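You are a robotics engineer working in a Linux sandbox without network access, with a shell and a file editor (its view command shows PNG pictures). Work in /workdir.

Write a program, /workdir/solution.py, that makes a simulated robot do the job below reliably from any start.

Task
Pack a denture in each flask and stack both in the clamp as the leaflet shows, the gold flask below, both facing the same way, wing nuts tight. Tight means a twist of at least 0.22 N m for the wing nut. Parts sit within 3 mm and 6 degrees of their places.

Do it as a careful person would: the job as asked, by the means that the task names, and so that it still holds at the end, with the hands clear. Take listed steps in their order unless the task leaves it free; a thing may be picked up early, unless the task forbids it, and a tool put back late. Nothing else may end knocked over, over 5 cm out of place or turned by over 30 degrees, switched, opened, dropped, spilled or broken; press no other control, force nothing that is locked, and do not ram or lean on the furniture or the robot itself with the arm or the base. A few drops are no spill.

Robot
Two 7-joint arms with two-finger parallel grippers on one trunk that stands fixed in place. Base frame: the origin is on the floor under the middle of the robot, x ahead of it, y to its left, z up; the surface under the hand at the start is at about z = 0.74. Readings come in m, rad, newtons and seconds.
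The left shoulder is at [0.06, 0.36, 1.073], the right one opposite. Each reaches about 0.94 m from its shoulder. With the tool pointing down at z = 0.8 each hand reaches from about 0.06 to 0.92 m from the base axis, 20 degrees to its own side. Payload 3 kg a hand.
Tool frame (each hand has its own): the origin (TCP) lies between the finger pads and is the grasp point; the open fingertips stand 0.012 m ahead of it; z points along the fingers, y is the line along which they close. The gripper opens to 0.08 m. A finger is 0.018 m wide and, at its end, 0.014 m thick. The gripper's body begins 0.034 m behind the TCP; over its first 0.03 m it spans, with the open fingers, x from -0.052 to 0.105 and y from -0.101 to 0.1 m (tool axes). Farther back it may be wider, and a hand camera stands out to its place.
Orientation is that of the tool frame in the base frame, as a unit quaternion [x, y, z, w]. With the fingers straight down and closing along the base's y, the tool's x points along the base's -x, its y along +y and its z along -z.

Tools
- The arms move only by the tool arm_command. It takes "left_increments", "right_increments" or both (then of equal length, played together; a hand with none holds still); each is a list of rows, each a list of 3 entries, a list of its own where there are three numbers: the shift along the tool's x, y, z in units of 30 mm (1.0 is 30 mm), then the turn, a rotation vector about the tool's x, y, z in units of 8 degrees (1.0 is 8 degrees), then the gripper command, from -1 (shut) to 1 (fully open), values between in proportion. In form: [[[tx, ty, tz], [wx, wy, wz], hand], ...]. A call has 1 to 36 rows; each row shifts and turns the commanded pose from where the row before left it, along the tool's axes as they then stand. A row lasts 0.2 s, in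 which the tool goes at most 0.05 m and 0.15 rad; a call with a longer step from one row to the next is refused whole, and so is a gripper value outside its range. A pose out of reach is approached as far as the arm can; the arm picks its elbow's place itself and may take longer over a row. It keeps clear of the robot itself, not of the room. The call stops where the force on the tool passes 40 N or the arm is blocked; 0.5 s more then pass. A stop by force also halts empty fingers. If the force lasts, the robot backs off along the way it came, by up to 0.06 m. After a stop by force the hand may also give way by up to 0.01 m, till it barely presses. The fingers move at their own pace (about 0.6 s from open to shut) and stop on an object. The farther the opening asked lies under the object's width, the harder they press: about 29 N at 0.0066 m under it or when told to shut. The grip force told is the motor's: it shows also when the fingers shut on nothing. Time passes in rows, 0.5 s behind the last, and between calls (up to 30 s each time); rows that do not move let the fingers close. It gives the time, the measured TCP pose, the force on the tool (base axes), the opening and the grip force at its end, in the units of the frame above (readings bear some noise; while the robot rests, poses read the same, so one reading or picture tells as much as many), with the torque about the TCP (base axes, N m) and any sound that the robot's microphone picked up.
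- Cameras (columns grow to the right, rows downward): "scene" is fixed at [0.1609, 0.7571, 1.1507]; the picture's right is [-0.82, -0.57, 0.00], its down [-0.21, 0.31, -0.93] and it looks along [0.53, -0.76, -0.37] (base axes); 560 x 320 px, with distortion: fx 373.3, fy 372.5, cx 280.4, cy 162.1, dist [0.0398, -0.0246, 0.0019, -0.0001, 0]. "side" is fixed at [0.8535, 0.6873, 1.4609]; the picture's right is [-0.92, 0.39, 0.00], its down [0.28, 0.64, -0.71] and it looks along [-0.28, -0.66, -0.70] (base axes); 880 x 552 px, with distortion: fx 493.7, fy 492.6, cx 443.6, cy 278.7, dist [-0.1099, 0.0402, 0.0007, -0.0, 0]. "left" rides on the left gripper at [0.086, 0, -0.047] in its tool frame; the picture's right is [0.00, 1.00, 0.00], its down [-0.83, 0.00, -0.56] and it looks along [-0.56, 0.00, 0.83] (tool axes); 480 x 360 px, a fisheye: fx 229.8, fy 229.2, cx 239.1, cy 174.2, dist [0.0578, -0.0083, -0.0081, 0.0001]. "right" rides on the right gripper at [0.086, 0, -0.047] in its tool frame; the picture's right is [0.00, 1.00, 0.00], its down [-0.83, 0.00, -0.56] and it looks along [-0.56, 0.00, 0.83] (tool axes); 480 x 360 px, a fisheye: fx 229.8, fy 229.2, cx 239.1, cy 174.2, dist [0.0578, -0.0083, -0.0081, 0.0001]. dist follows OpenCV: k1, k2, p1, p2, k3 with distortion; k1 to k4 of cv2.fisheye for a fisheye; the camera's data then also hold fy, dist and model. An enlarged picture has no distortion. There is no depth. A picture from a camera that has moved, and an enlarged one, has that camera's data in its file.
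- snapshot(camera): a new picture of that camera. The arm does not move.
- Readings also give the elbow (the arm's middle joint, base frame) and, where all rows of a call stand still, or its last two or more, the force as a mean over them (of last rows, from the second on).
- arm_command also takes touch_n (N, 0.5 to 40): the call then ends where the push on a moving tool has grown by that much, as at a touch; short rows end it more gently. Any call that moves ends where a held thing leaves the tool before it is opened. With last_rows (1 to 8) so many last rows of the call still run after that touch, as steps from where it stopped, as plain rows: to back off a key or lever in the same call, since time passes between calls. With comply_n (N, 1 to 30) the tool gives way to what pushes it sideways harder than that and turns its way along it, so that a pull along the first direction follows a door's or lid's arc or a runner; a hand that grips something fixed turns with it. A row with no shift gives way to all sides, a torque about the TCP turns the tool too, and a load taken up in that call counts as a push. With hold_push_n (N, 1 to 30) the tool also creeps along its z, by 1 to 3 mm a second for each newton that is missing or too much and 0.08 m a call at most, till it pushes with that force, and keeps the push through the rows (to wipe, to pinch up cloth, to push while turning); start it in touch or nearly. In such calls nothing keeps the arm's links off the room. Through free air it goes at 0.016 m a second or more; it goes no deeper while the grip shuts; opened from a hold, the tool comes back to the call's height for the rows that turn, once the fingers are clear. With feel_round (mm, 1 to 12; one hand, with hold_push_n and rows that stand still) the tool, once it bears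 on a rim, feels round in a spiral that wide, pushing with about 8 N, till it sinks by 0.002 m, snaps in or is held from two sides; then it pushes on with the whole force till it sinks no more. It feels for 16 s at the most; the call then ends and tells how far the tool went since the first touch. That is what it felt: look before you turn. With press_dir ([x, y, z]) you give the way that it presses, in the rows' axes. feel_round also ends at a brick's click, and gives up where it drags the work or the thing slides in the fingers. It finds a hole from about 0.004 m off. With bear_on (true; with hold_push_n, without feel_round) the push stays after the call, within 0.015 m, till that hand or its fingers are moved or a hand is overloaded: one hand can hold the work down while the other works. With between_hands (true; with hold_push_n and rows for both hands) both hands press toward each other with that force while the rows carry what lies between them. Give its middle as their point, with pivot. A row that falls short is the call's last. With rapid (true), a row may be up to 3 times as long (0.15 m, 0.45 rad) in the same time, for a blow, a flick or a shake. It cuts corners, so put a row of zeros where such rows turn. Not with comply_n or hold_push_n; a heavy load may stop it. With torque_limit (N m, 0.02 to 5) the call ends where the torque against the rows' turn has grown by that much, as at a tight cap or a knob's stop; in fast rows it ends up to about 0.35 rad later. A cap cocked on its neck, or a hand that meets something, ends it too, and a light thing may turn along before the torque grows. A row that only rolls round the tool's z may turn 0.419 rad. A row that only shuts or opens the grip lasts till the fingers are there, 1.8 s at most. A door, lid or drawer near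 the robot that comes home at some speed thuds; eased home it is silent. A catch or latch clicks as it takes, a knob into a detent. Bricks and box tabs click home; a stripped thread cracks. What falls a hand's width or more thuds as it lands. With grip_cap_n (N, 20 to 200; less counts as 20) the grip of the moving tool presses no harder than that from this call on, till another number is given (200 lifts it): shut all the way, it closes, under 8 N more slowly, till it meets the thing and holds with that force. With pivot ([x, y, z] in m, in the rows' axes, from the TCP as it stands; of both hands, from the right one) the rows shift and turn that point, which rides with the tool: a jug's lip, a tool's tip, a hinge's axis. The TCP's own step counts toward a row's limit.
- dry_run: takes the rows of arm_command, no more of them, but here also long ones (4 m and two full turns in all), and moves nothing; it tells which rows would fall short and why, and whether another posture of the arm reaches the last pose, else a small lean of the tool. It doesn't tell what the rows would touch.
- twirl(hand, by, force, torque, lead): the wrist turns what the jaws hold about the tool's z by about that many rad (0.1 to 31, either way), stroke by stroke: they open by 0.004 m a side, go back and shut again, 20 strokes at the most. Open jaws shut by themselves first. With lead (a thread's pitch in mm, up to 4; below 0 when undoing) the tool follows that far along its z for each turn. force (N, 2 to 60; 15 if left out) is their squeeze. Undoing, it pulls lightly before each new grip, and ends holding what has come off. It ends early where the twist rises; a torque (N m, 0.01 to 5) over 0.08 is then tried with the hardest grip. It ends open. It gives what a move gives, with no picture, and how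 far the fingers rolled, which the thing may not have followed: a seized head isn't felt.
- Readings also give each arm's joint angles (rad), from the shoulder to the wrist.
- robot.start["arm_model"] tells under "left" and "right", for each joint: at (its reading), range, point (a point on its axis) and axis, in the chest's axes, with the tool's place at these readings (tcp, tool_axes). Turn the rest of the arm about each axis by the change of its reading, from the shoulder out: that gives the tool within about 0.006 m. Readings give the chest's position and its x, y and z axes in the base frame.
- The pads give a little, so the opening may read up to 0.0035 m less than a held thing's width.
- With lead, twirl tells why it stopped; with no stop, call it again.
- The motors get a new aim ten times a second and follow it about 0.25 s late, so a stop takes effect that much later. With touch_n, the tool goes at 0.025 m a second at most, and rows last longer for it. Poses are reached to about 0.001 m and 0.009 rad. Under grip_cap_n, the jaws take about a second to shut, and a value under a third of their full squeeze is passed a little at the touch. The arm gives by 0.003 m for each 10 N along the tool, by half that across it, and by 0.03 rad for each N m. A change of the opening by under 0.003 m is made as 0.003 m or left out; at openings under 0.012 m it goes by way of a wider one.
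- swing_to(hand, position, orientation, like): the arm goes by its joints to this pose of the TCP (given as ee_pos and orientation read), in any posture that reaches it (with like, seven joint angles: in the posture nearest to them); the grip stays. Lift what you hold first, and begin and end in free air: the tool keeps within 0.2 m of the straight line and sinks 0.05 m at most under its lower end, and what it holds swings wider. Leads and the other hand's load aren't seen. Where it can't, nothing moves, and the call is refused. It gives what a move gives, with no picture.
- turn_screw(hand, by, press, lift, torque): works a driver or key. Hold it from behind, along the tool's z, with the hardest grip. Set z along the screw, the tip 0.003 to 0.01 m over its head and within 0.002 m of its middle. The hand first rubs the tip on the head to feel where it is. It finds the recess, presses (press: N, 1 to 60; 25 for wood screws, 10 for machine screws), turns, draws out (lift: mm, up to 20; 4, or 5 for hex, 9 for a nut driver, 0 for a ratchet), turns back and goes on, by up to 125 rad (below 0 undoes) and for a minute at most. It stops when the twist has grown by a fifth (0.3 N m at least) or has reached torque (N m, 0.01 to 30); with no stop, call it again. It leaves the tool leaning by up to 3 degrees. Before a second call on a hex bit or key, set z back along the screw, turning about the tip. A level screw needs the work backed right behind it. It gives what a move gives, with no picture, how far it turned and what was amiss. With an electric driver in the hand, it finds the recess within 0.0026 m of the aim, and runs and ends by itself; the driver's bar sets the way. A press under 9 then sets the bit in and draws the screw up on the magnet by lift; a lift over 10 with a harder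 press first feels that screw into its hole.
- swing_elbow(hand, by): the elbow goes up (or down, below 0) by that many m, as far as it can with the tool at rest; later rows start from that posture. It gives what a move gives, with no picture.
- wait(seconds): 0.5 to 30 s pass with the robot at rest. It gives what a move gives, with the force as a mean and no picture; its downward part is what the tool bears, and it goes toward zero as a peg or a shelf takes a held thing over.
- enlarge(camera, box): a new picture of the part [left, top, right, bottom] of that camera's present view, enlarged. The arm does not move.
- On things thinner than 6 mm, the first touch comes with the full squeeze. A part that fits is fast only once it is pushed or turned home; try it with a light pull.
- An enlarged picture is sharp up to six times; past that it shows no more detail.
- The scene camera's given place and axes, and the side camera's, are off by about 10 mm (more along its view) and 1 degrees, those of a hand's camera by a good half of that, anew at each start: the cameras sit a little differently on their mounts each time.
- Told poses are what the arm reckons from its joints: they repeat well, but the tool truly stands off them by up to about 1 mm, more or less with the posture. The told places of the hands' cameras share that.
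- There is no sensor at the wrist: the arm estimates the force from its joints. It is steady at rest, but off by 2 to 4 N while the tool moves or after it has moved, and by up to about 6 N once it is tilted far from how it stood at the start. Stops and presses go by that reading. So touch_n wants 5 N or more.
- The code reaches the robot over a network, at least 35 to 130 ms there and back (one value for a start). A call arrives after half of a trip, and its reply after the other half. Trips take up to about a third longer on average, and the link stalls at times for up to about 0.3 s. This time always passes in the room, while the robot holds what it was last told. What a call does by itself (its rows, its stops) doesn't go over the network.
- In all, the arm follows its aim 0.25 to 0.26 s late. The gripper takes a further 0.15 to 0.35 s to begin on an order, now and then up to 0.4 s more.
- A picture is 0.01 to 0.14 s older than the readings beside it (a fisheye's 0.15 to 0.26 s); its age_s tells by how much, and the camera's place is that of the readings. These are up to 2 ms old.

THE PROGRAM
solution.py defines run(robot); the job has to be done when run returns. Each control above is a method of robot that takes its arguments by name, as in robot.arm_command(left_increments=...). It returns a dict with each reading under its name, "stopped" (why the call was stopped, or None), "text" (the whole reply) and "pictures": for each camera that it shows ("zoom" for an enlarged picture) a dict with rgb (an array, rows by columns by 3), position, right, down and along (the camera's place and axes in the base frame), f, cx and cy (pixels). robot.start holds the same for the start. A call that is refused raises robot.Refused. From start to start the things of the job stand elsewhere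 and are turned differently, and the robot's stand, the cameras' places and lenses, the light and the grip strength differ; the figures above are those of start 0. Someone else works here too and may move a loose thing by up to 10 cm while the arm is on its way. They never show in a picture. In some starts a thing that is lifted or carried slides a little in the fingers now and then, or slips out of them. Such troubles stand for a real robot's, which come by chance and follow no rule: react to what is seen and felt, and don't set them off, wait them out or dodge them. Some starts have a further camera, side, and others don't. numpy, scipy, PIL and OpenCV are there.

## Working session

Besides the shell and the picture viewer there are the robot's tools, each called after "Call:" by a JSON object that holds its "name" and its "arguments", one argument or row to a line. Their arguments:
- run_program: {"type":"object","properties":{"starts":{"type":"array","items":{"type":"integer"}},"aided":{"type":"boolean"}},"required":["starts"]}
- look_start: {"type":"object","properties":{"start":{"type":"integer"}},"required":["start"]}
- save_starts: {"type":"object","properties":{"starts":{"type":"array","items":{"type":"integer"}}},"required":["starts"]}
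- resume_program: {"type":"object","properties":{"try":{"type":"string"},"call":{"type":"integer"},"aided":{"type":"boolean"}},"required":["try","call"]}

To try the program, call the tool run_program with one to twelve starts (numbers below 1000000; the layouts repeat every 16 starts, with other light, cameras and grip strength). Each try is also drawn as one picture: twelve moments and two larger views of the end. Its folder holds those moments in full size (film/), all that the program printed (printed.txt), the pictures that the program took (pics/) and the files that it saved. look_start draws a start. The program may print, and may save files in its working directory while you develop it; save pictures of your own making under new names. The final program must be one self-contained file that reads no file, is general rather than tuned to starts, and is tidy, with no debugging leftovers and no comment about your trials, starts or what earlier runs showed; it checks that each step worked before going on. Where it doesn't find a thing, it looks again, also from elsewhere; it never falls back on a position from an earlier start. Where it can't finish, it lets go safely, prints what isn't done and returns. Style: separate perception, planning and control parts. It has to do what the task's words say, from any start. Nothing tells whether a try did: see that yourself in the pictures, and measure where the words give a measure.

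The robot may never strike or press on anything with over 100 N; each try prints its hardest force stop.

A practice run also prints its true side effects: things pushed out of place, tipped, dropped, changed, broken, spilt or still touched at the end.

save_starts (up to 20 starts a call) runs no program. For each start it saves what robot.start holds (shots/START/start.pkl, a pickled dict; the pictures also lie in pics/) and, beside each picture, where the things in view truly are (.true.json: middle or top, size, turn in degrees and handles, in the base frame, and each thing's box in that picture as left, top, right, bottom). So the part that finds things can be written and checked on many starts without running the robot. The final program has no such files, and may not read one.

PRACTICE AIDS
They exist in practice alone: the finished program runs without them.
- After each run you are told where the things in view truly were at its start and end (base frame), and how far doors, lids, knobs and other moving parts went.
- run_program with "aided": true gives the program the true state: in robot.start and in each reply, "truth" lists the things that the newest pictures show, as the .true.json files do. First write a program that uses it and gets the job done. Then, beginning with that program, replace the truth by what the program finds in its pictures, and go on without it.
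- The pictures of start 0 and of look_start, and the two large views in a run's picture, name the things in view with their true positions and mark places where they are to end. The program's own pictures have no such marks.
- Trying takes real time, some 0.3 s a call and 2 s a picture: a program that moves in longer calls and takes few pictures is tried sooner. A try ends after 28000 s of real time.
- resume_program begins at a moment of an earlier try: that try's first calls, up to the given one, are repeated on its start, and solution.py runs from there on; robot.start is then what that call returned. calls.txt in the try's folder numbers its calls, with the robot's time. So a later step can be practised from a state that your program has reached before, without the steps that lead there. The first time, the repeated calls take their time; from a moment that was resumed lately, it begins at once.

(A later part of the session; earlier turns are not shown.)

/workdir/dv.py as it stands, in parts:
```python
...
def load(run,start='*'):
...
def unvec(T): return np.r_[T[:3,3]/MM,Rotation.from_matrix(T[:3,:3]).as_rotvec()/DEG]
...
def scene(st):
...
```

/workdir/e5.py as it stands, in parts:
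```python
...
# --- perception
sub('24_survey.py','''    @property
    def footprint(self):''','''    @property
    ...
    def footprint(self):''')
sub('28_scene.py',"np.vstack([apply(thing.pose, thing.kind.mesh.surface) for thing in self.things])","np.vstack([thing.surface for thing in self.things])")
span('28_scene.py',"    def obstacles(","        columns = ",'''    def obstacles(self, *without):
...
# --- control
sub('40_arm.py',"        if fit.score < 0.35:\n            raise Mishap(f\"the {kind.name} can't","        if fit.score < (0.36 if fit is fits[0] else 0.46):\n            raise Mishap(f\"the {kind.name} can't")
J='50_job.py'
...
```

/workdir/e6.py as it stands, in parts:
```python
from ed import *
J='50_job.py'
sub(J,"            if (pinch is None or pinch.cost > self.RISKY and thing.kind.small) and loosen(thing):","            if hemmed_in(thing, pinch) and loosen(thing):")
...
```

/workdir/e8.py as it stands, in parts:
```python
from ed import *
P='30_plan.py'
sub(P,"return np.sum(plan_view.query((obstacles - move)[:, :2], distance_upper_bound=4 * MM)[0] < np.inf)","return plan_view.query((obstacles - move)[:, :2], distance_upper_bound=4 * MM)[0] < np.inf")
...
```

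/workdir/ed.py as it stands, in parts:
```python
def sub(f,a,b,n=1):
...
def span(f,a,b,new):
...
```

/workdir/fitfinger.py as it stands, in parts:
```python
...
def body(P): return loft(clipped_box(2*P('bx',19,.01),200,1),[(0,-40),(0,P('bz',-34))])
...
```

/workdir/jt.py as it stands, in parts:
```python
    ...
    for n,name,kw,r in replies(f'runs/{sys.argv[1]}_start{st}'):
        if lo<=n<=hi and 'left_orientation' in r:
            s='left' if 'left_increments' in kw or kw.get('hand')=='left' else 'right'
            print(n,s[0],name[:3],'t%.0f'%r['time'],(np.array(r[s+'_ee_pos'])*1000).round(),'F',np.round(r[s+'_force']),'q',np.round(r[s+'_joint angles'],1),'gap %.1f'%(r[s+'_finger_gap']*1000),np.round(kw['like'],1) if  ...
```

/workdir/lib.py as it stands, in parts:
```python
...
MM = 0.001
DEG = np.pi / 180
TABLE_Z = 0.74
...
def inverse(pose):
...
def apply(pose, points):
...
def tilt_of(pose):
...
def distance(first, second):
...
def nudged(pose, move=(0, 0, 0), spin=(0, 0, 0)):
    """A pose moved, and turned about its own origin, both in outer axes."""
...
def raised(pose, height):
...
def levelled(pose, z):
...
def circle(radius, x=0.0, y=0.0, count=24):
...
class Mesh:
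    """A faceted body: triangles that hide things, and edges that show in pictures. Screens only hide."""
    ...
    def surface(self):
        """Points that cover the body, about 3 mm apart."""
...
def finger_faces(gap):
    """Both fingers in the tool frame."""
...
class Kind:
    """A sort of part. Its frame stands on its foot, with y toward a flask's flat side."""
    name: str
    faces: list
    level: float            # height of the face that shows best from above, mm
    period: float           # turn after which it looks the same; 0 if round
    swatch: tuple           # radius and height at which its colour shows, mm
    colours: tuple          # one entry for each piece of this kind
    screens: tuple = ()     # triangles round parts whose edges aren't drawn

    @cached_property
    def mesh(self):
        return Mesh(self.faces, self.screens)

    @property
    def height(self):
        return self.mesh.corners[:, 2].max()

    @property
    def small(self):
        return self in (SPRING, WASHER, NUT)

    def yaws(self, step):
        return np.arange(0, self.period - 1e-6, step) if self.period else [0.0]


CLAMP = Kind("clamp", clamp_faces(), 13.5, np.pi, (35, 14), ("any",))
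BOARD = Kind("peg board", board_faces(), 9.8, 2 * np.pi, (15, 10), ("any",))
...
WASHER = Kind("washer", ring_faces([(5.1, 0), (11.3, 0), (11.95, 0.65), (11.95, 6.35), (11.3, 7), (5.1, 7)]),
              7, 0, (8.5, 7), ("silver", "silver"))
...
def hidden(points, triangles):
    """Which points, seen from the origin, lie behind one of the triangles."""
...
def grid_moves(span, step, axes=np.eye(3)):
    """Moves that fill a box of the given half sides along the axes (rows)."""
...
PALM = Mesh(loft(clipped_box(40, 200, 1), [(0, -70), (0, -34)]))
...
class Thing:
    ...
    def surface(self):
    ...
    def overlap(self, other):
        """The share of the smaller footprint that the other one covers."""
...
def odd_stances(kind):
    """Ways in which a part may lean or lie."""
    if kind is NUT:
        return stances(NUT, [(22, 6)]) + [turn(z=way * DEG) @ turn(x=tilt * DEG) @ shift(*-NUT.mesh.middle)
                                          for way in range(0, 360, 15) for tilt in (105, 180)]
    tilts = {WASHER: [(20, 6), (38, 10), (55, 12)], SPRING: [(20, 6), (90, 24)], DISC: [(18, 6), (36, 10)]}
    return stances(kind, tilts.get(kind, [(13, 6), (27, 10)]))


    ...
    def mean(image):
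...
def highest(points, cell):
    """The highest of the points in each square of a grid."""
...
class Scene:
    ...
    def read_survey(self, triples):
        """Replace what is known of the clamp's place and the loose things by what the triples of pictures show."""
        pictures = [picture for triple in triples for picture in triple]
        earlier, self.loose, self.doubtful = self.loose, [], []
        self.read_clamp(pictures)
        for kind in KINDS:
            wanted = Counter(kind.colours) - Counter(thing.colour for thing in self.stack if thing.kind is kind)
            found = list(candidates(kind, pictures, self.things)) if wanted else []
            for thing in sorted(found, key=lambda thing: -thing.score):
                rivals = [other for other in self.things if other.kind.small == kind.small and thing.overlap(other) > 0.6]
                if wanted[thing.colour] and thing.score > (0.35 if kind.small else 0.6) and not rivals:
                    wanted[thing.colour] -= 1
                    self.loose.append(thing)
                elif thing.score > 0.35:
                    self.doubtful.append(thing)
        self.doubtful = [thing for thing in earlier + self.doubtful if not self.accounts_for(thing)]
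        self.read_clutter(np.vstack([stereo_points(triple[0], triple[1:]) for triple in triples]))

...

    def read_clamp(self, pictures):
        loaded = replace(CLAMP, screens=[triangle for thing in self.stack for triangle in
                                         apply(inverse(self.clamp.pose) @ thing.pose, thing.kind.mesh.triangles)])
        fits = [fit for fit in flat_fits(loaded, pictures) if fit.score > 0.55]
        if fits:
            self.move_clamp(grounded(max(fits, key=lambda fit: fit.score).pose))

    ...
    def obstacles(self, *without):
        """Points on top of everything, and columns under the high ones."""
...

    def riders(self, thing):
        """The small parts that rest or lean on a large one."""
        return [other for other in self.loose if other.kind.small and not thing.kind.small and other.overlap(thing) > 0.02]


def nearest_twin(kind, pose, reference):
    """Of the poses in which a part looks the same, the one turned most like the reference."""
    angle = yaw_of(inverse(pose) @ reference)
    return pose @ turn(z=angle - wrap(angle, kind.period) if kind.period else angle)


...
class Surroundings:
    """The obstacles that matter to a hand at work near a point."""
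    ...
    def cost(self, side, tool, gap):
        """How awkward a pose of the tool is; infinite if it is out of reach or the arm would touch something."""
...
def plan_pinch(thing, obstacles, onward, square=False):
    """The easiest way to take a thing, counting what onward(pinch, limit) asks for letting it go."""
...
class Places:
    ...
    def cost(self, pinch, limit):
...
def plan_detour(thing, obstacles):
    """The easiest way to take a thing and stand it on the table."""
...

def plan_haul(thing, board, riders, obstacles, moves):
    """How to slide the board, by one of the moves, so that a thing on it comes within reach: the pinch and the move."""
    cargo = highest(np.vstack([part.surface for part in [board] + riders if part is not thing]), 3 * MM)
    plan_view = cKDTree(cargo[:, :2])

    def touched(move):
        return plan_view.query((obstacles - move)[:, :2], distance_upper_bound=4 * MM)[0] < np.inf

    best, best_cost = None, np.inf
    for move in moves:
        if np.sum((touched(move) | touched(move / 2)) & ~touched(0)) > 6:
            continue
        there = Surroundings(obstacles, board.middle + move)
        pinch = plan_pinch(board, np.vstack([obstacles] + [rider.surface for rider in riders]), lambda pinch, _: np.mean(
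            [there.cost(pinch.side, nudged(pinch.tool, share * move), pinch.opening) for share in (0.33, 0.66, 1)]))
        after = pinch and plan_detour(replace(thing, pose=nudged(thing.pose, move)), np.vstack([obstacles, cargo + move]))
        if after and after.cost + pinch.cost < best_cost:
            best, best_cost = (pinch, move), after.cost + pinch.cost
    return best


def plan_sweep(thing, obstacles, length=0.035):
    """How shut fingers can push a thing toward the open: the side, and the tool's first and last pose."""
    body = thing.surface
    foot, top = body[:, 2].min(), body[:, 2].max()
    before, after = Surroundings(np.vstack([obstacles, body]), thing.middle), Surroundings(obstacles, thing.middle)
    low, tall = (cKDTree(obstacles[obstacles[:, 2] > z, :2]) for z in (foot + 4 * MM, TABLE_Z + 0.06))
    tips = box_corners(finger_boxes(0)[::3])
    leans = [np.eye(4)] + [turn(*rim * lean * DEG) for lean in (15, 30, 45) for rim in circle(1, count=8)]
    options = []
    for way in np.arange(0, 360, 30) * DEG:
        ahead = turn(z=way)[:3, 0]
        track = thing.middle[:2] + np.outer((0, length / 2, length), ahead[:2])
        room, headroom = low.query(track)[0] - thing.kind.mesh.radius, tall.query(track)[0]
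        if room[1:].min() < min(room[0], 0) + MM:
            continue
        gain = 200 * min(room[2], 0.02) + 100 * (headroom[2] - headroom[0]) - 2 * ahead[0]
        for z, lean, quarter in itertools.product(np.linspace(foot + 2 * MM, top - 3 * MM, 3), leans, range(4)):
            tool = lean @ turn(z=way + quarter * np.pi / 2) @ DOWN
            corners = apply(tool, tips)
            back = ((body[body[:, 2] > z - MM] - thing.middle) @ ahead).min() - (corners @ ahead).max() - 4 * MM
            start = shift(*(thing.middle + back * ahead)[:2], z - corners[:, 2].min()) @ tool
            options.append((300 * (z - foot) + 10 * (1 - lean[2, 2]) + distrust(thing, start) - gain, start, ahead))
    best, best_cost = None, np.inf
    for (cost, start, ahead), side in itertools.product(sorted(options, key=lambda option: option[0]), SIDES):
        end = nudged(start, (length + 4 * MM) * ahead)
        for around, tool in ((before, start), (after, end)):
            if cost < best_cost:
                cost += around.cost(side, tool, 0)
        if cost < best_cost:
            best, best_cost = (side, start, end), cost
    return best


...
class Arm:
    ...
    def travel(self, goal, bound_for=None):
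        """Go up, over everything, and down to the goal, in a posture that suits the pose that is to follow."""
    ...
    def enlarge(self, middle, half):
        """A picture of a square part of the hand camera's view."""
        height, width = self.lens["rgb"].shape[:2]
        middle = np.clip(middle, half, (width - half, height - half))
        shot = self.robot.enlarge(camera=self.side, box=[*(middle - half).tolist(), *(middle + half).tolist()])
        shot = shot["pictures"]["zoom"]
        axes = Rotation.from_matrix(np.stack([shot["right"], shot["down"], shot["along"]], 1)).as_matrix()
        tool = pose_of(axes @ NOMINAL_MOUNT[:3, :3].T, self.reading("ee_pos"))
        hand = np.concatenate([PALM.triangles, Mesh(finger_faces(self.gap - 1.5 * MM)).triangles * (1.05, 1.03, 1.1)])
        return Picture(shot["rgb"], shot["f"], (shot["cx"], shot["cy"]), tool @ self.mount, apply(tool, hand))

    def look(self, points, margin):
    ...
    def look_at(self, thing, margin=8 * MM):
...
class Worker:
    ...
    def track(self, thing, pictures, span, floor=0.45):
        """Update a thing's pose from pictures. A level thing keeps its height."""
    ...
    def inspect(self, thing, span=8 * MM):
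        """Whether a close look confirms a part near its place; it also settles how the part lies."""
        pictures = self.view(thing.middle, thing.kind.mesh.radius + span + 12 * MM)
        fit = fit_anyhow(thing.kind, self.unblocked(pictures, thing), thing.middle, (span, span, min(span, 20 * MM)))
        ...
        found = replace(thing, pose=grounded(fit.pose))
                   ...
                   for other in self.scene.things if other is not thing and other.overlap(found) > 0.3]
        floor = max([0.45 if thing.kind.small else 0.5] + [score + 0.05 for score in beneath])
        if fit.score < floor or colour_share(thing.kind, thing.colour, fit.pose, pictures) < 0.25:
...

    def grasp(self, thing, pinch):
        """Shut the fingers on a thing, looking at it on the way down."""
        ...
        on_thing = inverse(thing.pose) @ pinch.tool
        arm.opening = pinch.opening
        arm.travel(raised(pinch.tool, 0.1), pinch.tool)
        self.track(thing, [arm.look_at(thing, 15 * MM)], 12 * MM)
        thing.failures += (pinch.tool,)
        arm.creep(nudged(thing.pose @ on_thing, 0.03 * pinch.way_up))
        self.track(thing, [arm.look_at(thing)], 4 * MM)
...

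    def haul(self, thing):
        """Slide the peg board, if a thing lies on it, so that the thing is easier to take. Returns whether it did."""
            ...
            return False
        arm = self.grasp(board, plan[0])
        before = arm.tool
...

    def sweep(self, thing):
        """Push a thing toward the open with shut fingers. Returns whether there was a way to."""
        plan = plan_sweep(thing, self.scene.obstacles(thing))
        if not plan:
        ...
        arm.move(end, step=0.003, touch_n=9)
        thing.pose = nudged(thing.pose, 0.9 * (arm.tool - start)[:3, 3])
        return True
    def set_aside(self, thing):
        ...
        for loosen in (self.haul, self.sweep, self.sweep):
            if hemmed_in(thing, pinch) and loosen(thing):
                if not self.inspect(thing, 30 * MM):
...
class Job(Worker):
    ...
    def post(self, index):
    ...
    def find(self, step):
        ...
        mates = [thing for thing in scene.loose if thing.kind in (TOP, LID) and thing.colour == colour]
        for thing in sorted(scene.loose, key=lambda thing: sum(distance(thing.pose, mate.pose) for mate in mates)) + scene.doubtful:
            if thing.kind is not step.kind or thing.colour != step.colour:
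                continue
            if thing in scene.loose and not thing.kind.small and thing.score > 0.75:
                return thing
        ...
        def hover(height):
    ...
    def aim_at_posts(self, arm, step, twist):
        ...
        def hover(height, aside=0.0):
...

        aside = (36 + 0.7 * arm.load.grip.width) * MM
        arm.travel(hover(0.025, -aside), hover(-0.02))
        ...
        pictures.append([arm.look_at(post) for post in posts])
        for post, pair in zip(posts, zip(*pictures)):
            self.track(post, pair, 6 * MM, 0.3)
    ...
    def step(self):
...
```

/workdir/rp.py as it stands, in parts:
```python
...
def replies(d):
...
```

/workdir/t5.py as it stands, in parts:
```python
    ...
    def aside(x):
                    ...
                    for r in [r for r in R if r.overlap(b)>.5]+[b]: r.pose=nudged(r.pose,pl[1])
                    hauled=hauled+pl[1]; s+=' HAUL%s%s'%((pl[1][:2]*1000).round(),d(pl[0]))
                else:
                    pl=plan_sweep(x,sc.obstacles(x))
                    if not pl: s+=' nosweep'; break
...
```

```bash
cd /workdir && python ctx.py 026 12:283-299 31:186-200 | cut -c1-150; python jt.py 026 31:182-188 12:297-301; cat pv.py; python pv.py 026 1:618 1:622 1:629 1:631 14:517 14:518 14:520 14:521 12:294 12:296 31:181 31:179
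```

```text
== 12:283-299
#284 => check_lo 0.64* 0.66 [0.5 5.2 13.9|-5.0 -0.2 140.2]
#284 => check_lo 0.64* 0.66 [0.5 5.2 13.9|-5.0 -0.2 140.2]
#287 => check_lo 0.60* 0.59 [0.6 5.1 13.7|-5.0 -0.1 140.5]
#287 => check_lo 0.60* 0.59 [0.6 5.1 13.7|-5.0 -0.1 140.5]
#288 => track 0.91* 0.91 [605.9 74.6 740.7|89.8]
#292 => track 0.88* 0.87 [607.0 74.1 767.6|89.9]
#294 => check_lo 0.67* 0.67 [0.8 5.0 13.7|-5.0 -0.1 140.6]
#294 => check_lo 0.67* 0.67 [0.8 5.0 13.7|-5.0 -0.1 140.6]
#299 lower 9.1 F[ 1.  -4.2  1.3]
== 31:186-200
#186 STOP stopped in row 1 (left hand): the force on the tool passed its limit at 40 N (the readings are from after the
#186 MISHAP the left arm was stopped: stopped in row 1 (left hand): the force on the tool passed its limit at 40 N (the readings are from after the st
#191 inspect/fit_anyh MOULD 0.94 [649.4 21.4 766.5|-97.2]
STEP 3 denture call 191 t=245 cpu=40
pick denture [591.3 235.0 740.0|12.6] left lean 0 cost 2.7 ((3.9, 3.2, 5.5), 50.7) -> [1.0 -4.9 13.7|39.3]
#194 => track 0.85* 0.84 [591.7 234.7 741.4|12.4]
#196 => track 0.85* 0.87 [591.2 235.1 740.7|12.5]
#199 open_to 0.0 gap 58.1 N 29 F[ 0.  0. -1.] [594.5 239.2 754.0|-0.1 0.1 26.8]
182 l arm t233 [651.  18. 823.] F [ 0.  0. -2.] q [ 0.5  0.7 -0.   1.7  0.   0.7  1.3] gap 52.8  
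183 l arm t234 [652.  18. 822.] F [ 0. -0. -3.] q [ 0.5  0.7 -0.   1.7  0.   0.8  1.3] gap 52.8  
184 l arm t237 [652.  18. 800.] F [-0. -1. -0.] q [ 0.5  0.8 -0.   1.6  0.   0.7  1.3] gap 52.8  stopped in row 11 
185 l arm t238 [651.  17. 800.] F [-0. -1. -0.] q [ 0.5  0.8 -0.   1.6  0.   0.7  1.3] gap 60.1  
186 l arm t239 [651.  17. 800.] F [ 0. -1. -1.] q [ 0.5  0.8 -0.   1.6  0.   0.7  1.3] gap 59.7  stopped in row 1 (
187 l arm t241 [ 650.   17. 1001.] F [ 0.  0. -2.] q [ 0.5  0.5 -0.   1.6  0.   1.1  1.3] gap 79.9  
188 l swi t243 [ 642.  -32. 1010.] F [ 0. -0. -1.] q [ 0.6  0.5  0.   1.5 -0.   1.1  0.1] gap 79.9 [ 0.6  0.5 -0.   1.5  0.   1.1  0.1] 
297 l arm t394 [603.  71. 811.] F [ 3. -6.  4.] q [ 0.5  0.6  0.   2.   0.1  0.5 -0.5] gap 58.1  
298 l arm t395 [603.  71. 811.] F [ 4. -6.  3.] q [ 0.5  0.6  0.   2.   0.1  0.5 -0.5] gap 58.1  
299 l arm t396 [603.  72. 809.] F [ 1. -4.  1.] q [ 0.5  0.6  0.   2.   0.1  0.5 -0.5] gap 58.1  stopped in row 5 (
300 l arm t404 [600.  63. 808.] F [ 1. -1.  3.] q [ 0.5  0.6  0.   2.   0.1  0.4 -0.5] gap 58.3  
301 l arm t405 [600.  63. 809.] F [-0. -1. -1.] q [ 0.5  0.6  0.   2.   0.1  0.4 -0.5] gap 58.3  
"""pv.py RUN start:call ... : raw pictures"""
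import sys,functools,numpy as np
from rp import replies,dec
from mont import mont
a=dict(x.split('=') for x in sys.argv[2:] if '=' in x)
R=functools.lru_cache(1)(lambda st:{n:r for n,_,_,r in replies(f'/workdir/runs/{sys.argv[1]}_start{st}')})
ims=[];lab=[]
for x in sys.argv[2:]:
    if ':' in x:
        st,n=x.split(':'); n=int(n)
        while not R(st)[n]['pictures']: n-=1
        ims.append((255*(dec(R(st)[n])['pictures']['zoom']['rgb'][:,:,::-1]/255.)**.75).astype(np.uint8)); lab.append(f'{st}:{n}')
mont(ims,int(a.get('cols',4)),'/workdir/tmp/m.png',float(a.get('s',.62)),lab)
```

View /workdir/tmp/m.png

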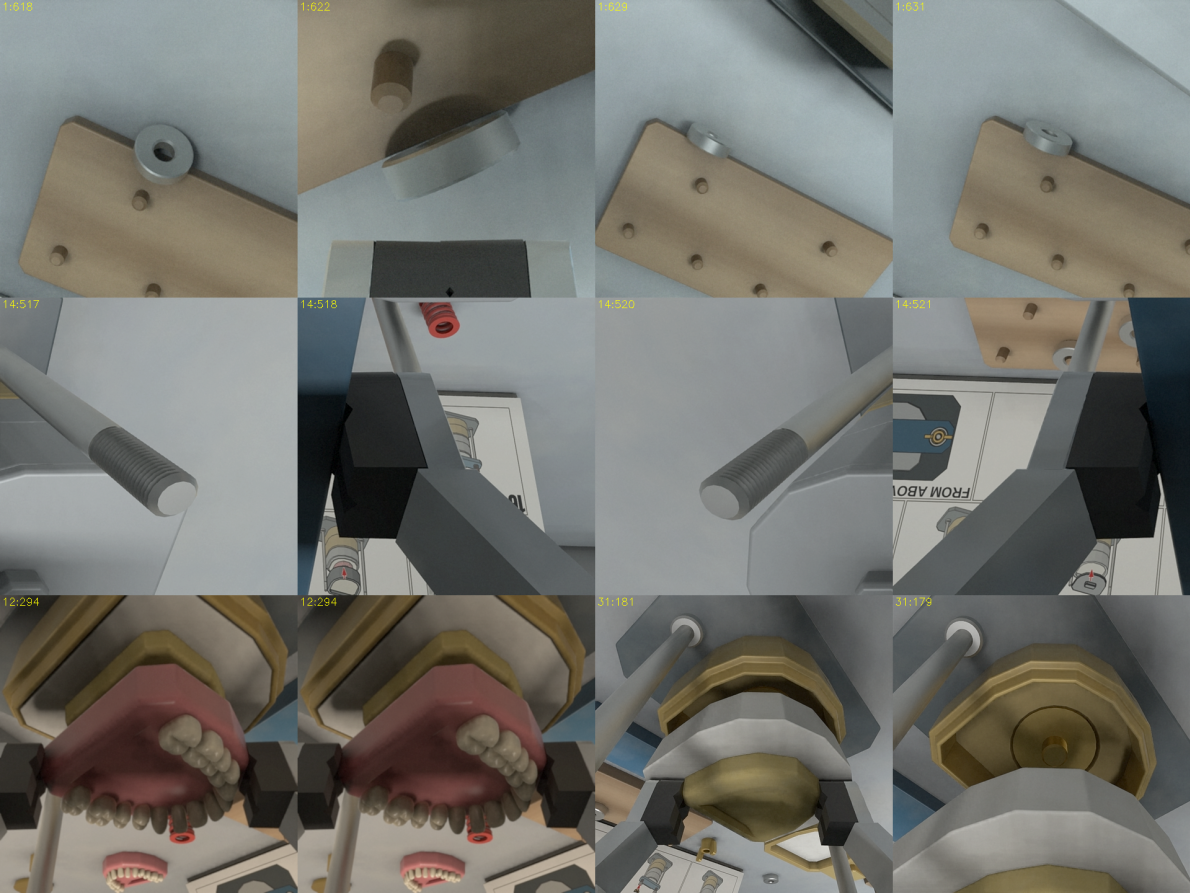

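```bash
cd /workdir && python jt.py 026 1:621-628; grep read_survey runs/026_start1/log.txt | head -2 | cut -c1-330; python - <<'E'
from dv import *
from rp import replies
for n,name,kw,r in replies('runs/026_start1'):
    if 622<n<627 and 'left_orientation' in r:
        s='left' if 'left_increments' in kw or kw.get('hand')=='left' else 'right'
        print(n,Rotation.from_quat(r[s+'_orientation']).as_matrix().T.ravel())
for st in (1,6,7,13):
    print(st,[(t.kind.name[-4:],unvec(t.pose).round().astype(int).tolist()) for t in scene(st).things if t.kind in (BOARD,CLAMP) or t.kind is WASHER and tilt_of(t.pose)>.2])
E
grep -h "pick washer" runs/025_start{1,6,7}/log.txt | cut -c1-150
```

```text
621 r arm t800 [763. -36. 804.] F [-1.  1.  2.] q [ 0.4  1.1  0.   1.  -0.   1.  -2.2] gap 0.0  
623 r arm t802 [764. -36. 771.] F [-2. -0.  6.] q [ 0.4  1.2  0.   1.  -0.   1.  -2.2] gap 0.0  
624 r arm t805 [731. -18. 771.] F [ 1. -2.  8.] q [ 0.4  1.   0.   1.2 -0.   0.9 -2.1] gap 0.0  
625 r arm t807 [730. -17. 996.] F [0. 0. 1.] q [ 0.4  0.7  0.   1.2 -0.   1.2 -2.1] gap 79.9  
626 r arm t808 [ 729.  -17. 1001.] F [-0. -0. -0.] q [ 0.4  0.7  0.   1.2 -0.   1.2 -2.1] gap 79.9  
627 r swi t811 [ 736.  -55. 1015.] F [1. 1. 0.] q [ 0.4  0.7  0.   1.2 -0.   1.2 -0.1] gap 79.9 [ 0.4  0.7  0.   1.2  0.   1.2 -0.1] 
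628 r arm t812 [ 736.  -54. 1010.] F [-2.  2.  2.] q [ 0.4  0.7  0.   1.2 -0.   1.2 -0.1] gap 79.9  
  #96 read_survey clamp(594,10)0.00 board(785,14)0.76 bottom(459,147)0.92 bottom(438,24)0.88 top(669,177)0.92 top(485,-298)0.86 lid(656,294)0.84 lid(734,-403)0.84 mould(486,332)0.96 mould(451,-135)0.90 denture(831,343)0.86 denture(762,-155)0.74 bar(697,15)0.95 disc(606,-212)0.97 disc(784,154)0.93 spring(521,-122)0.88 spring(673,
  #710 read_survey clamp(597,8)0.00 bottom(597,8)0.92 disc(596,8)0.93 mould(597,7)0.96 denture(600,6)0.86 top(597,8)0.92 lid(598,8)0.84 bottom(598,9)0.88 disc(599,8)0.97 mould(599,9)0.90 denture(600,9)0.90 top(599,9)0.86 lid(599,9)0.84 bar(597,8)0.95 spring(590,-53)0.93 spring(604,69)0.93 washer(589,-53)0.60 board(751,33)0.82 nu
623 [ 0.863 -0.506 -0.001 -0.506 -0.863  0.002 -0.002 -0.001 -1.   ]
624 [ 0.865 -0.502  0.004 -0.502 -0.865 -0.007  0.007  0.004 -1.   ]
625 [ 0.868 -0.497  0.007 -0.497 -0.868  0.004  0.004 -0.007 -1.   ]
626 [ 0.868 -0.497  0.007 -0.497 -0.868  0.004  0.004 -0.007 -1.   ]
1 [('lamp', [594, 10, 740, 0, 0, 86]), ('oard', [785, 14, 739, 0, 0, -90]), ('sher', [746, -26, 749, -1, -52, 3])]
6 [('lamp', [591, 75, 741, 0, 0, 88]), ('oard', [785, 64, 738, 0, 0, -90]), ('sher', [796, -22, 746, 37, 0, -2])]
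7 [('lamp', [599, 12, 740, 0, 0, 87]), ('oard', [784, 15, 740, 0, 0, -90]), ('sher', [804, 100, 747, -37, -11, -2])]
13 [('lamp', [650, 23, 740, 0, 0, 88]), ('oard', [835, 16, 740, 0, 0, -90]), ('sher', [795, 81, 747, -3, -49, 4])]
  pick washer [796.9 102.0 750.2|0.0 0.0 -0.5] left lean 0 cost 4.3 ((0, 0, 3.5), 90) -> [-6.5 0.0 12.7|-0.0 0.0 0.0]
  pick washer [796.4 -21.0 746.3|-0.1 -34.1 89.8] right lean 12 cost 17.8 ((0, 0, 3.5), 135) -> [5.0 0.0 12.9|-24.2 0.0 135.0]
  pick washer [389.7 -40.9 740.0|0.0 0.0 5.0] left lean 0 cost 2.2 ((0, 0, 3.5), 0) -> [0.0 0.0 12.7|-0.0 0.0 90.0]
  pick washer [484.9 62.5 740.0|0.0 0.0 0.3] left lean 0 cost 2.2 ((0, 0, 3.5), 45) -> [0.0 0.0 12.7|-0.0 0.0 45.0]
```

```bash
cd /workdir && export OMP_NUM_THREADS=1 && cat > e9.py <<'E'
from ed import *
J='50_job.py'; P='30_plan.py'; S='28_scene.py'; A='40_arm.py'
sub('24_survey.py',"(55, 12)]","(55, 12), (73, 16), (90, 17)]")
sub(S,'''            for thing in sorted(found, key=lambda thing: -thing.score):
''','''            for thing in sorted(found, key=lambda thing: 0.2 * self.floats(thing) - thing.score):
                thing.failures = sum((old.failures for old in earlier if old.kind is kind and old.overlap(thing) > 0.3), ())
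''')
sub(S,'''    def read_clamp(self''','''    def floats(self, thing):
        """Whether a thing would rest neither on the table nor on anything known."""
        return thing.surface[:, 2].min() > TABLE_Z + 6 * MM and not any(
            thing.overlap(other) > 0.02 for other in self.things if other.kind is not thing.kind)

    def read_clamp(self''')
span(S,"    def riders(","\n\ndef nearest_twin",'''    def riders(self, thing, share=0.02):
        """The small parts that lie over a large one by more than the share."""
        return [other for other in self.loose if other.kind.small and not thing.kind.small and other.overlap(thing) > share]
''')
span(P,"def plan_haul(","def plan_sweep(",'''def plan_haul(thing, board, scene, moves, limit):
    """How to slide the board, by one of the moves, so that a thing on or against it costs less than the limit to take."""
    riders = scene.riders(board, 0.5)
    cargo = highest(np.vstack([part.surface for part in [board] + riders if part is not thing]), 3 * MM)
    staying = scene.obstacles(board, thing, *riders)
    heavy = cKDTree(scene.obstacles(board, *(part for part in scene.loose if part.kind.small))[:, :2])
    best, best_cost = None, np.inf
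    for move in moves:
        moved = replace(board, pose=nudged(board.pose, move))
        pushed = [part for part in scene.loose if part.kind.small and part not in riders and part.overlap(moved) > 0]
        if thing in pushed or heavy.query(moved.surface[:, :2])[0].min() < 3 * MM:
            continue
        pose = nudged(thing.pose, move * (thing in riders))
        if thing not in riders and tilt_of(pose) < 75 * DEG:
            pose = levelled(pose, TABLE_Z)
        after = plan_detour(replace(thing, pose=pose, failures=()), np.vstack([staying, cargo + move]))
        there = Surroundings(staying, moved.middle)
        pinch = after and after.cost < limit and plan_pinch(board, scene.obstacles(board), lambda pinch, _: np.mean(
            [there.cost(pinch.side, nudged(pinch.tool, share * move), pinch.opening) for share in (0.33, 0.66, 1)]))
        if pinch and after.cost + pinch.cost + 4 * len(pushed) < best_cost:
            best, best_cost = (pinch, move), after.cost + pinch.cost + 4 * len(pushed)
    return best


''')
sub(P,"np.linspace(foot + 2 * MM, top - 3 * MM, 3)","np.linspace(foot + 3.5 * MM, top - 3 * MM, 3)")
sub(P,"cost += around.cost(side, tool, 0)","cost += around.cost(side, raised(tool, -3.4 * MM), 0)")
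sub(P,"body[body[:, 2] > z - MM]","body[body[:, 2] > z - 4 * MM]")
span(J,"    def haul(","        arm = self.grasp(board",'''    def haul(self, thing, detour):
        """Slide the peg board if that makes a thing much easier to take. Returns whether it did."""
        board = next((part for part in self.scene.loose if part.kind is BOARD and distance(part.pose, thing.pose) < 0.11), None)
        places = np.c_[circle(self.LEEWAY)[::3], np.zeros(8)]
        moves = [move for move in places - self.hauled if np.linalg.norm(move) > 0.02]
        plan = board and thing.kind.small and plan_haul(thing, board, self.scene, moves, detour.cost - 5 if detour else np.inf)
        if not plan:
            return False
        riders = self.scene.riders(board, 0.5)
''')
sub(J,'''    def sweep(self, thing):
        """Push a thing toward the open with shut fingers. Returns whether there was a way to."""
        plan = plan_sweep(''','''    def sweep(self, thing, detour):
        """Push a thing that can't be taken toward the open with shut fingers. Returns whether it did."""
        plan = (thing.failures or not detour) and plan_sweep(''')
sub(J,"        thing.pose = nudged(thing.pose, 0.9 * (arm.tool - start)[:3, 3])","        thing.pose, thing.failures = nudged(thing.pose, 0.9 * (arm.tool - start)[:3, 3]), ()")
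sub(J,"and loosen(thing):","and loosen(thing, pinch):")
sub(J,'''        self.track(thing, [arm.look_at(thing, 15 * MM)], 12 * MM)
        thing.failures += (pinch.tool,)
''','''        self.track(thing, [arm.look_at(thing, 15 * MM)], 12 * MM)
''')
sub(J,"        arm.opening = pinch.opening\n","        arm.opening = pinch.opening\n        thing.failures += (pinch.tool,)\n")
sub(J,"floor = max([0.45 if thing.kind.small else 0.5] +","floor = max([0.72 if self.scene.floats(found) else 0.45 if thing.kind.small else 0.5] +")
span(J,"        for thing in sorted(scene.loose, key=","            if thing in scene.loose and not",'''        nearest = sorted(scene.loose, key=lambda thing: sum(distance(thing.pose, mate.pose) for mate in mates))
        fitting = [thing for thing in nearest + scene.doubtful if thing.kind is step.kind and thing.colour == step.colour]
        for thing in sorted(fitting, key=lambda thing: len(thing.failures) // 3):
''')
sub(A,'''        hand = np.concatenate([PALM.triangles, Mesh(finger_faces(self.gap - 1.5 * MM)).triangles * (1.05, 1.03, 1.1)])
''','')
sub(A,"apply(tool, hand))\n",'''apply(tool, self.hand))

    def sees(self, tool, points):
        """The share of the points that neither the hand nor its load would hide, with the tool in this pose."""
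        triangles = np.concatenate([self.hand, apply(self.load.pose, self.load.thing.kind.mesh.triangles)])
        return 1 - hidden(apply(inverse(tool @ self.mount), points), apply(inverse(self.mount), triangles)).mean()
''')
sub(A,'''    @property
    def pushing(''','''    @property
    def hand(self):
        """The triangles of the palm and the fingers, a little enlarged, in the tool frame."""
        return np.concatenate([PALM.triangles, Mesh(finger_faces(self.gap - 1.5 * MM)).triangles * (1.05, 1.03, 1.1)])

    @property
    def pushing(''')
span(J,"        aside = (36 + 0.7","        for post, pair",'''        tips = np.vstack([post.pose[:3, 3] + grid_moves([7 * MM] * 3, 7 * MM) for post in posts])
        asides = (np.array([36, 52, 68]) + 0.7 * arm.load.grip.width) * MM
        first, second = (hover(0.025, max(way * asides, key=lambda aside: arm.sees(hover(0.025, aside), tips) - 4 * abs(aside)))
                         for way in (-1, 1))
        arm.travel(first, hover(-0.02))
        pictures = [[arm.look_at(post) for post in posts]]
        arm.move(second)
        pictures.append([arm.look_at(post) for post in posts])
''')
E
python e9.py && python mk.py && grep -n "^def circle" -A5 lib.py
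python - <<'E'
s=open('t5.py').read()
i=s.index("                    b=next("); j=s.index("                    hauled=hauled")
s=s[:i]+'''                    b=next((o for o in sc.loose if o.kind is BOARD and distance(o.pose,x.pose)<.11),None)
                    if not b: continue
                    R=sc.riders(b,.5); pl=plan_haul(x,b,sc,[m for m in np.c_[circle(.042)[::3],np.zeros(8)]-hauled if np.linalg.norm(m)>.02],p.cost-5 if p else np.inf)
                    if not pl: s+=' nohaul'; continue
                    L=[r for r in sc.riders(b) if r not in R]
                    for r in R+[b]: r.pose=nudged(r.pose,pl[1])
                    for r in L:
                        if not r.overlap(b) and tilt_of(r.pose)<1.3: r.pose=levelled(r.pose,TABLE_Z)
                    for r in sc.riders(b):
                        if r not in R+L: r.pose=nudged(r.pose,pl[1]); s+=' pushes'
'''+s[j:]
s=s.replace("pl=plan_sweep(x","pl=not p and plan_sweep(x")
open('t5.py','w').write(s)
E
(timeout 500 python t5.py 13 > tmp/a.txt 2>&1 &); timeout 500 python t5.py 15 7 6 > tmp/b.txt 2>&1; cat tmp/a.txt tmp/b.txt
```

```text
114:def circle(radius, x=0.0, y=0.0, count=24):
115-    angles = np.arange(count) * 2 * np.pi / count
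116-    radius *= 1 + (np.pi / count) ** 2 / 3
117-    return np.stack([x + radius * np.cos(angles), y + radius * np.sin(angles)], 1)
118-
119-
13 107s den(798,157):Dl15/22t1>r3/0 lid(699,300):l11/5 bar(746,16):r21/45 spr(845,18):!l29/39Dl29/39 pushes HAUL[-30. -30.]r16/30=r8/35t0>r2/0 nut(761,-112):Dr22/47t28>l2/0
15 85s bar(756,14):!l24/50Dr15/30t0>r4/0 was(855,-6):DNONE HAUL[-30. -30.]r12/30=r12/35t0>r2/0 nut(855,131):Dl9/40t0>r2/0
7 27s bar(701,-21):r22/45 was(804,102):Dl23/11 HAUL[-30. -30.]l5/10=l10/35t0>l2/0 nut(744,-47):Dr4/5t0>r2/0
6 25s den(681,215):l11/30 bar(701,66):l21/50 was(796,-24):Dr24/25 HAUL[ 0. 42.]l3/0=r8/35t0>l2/0
```

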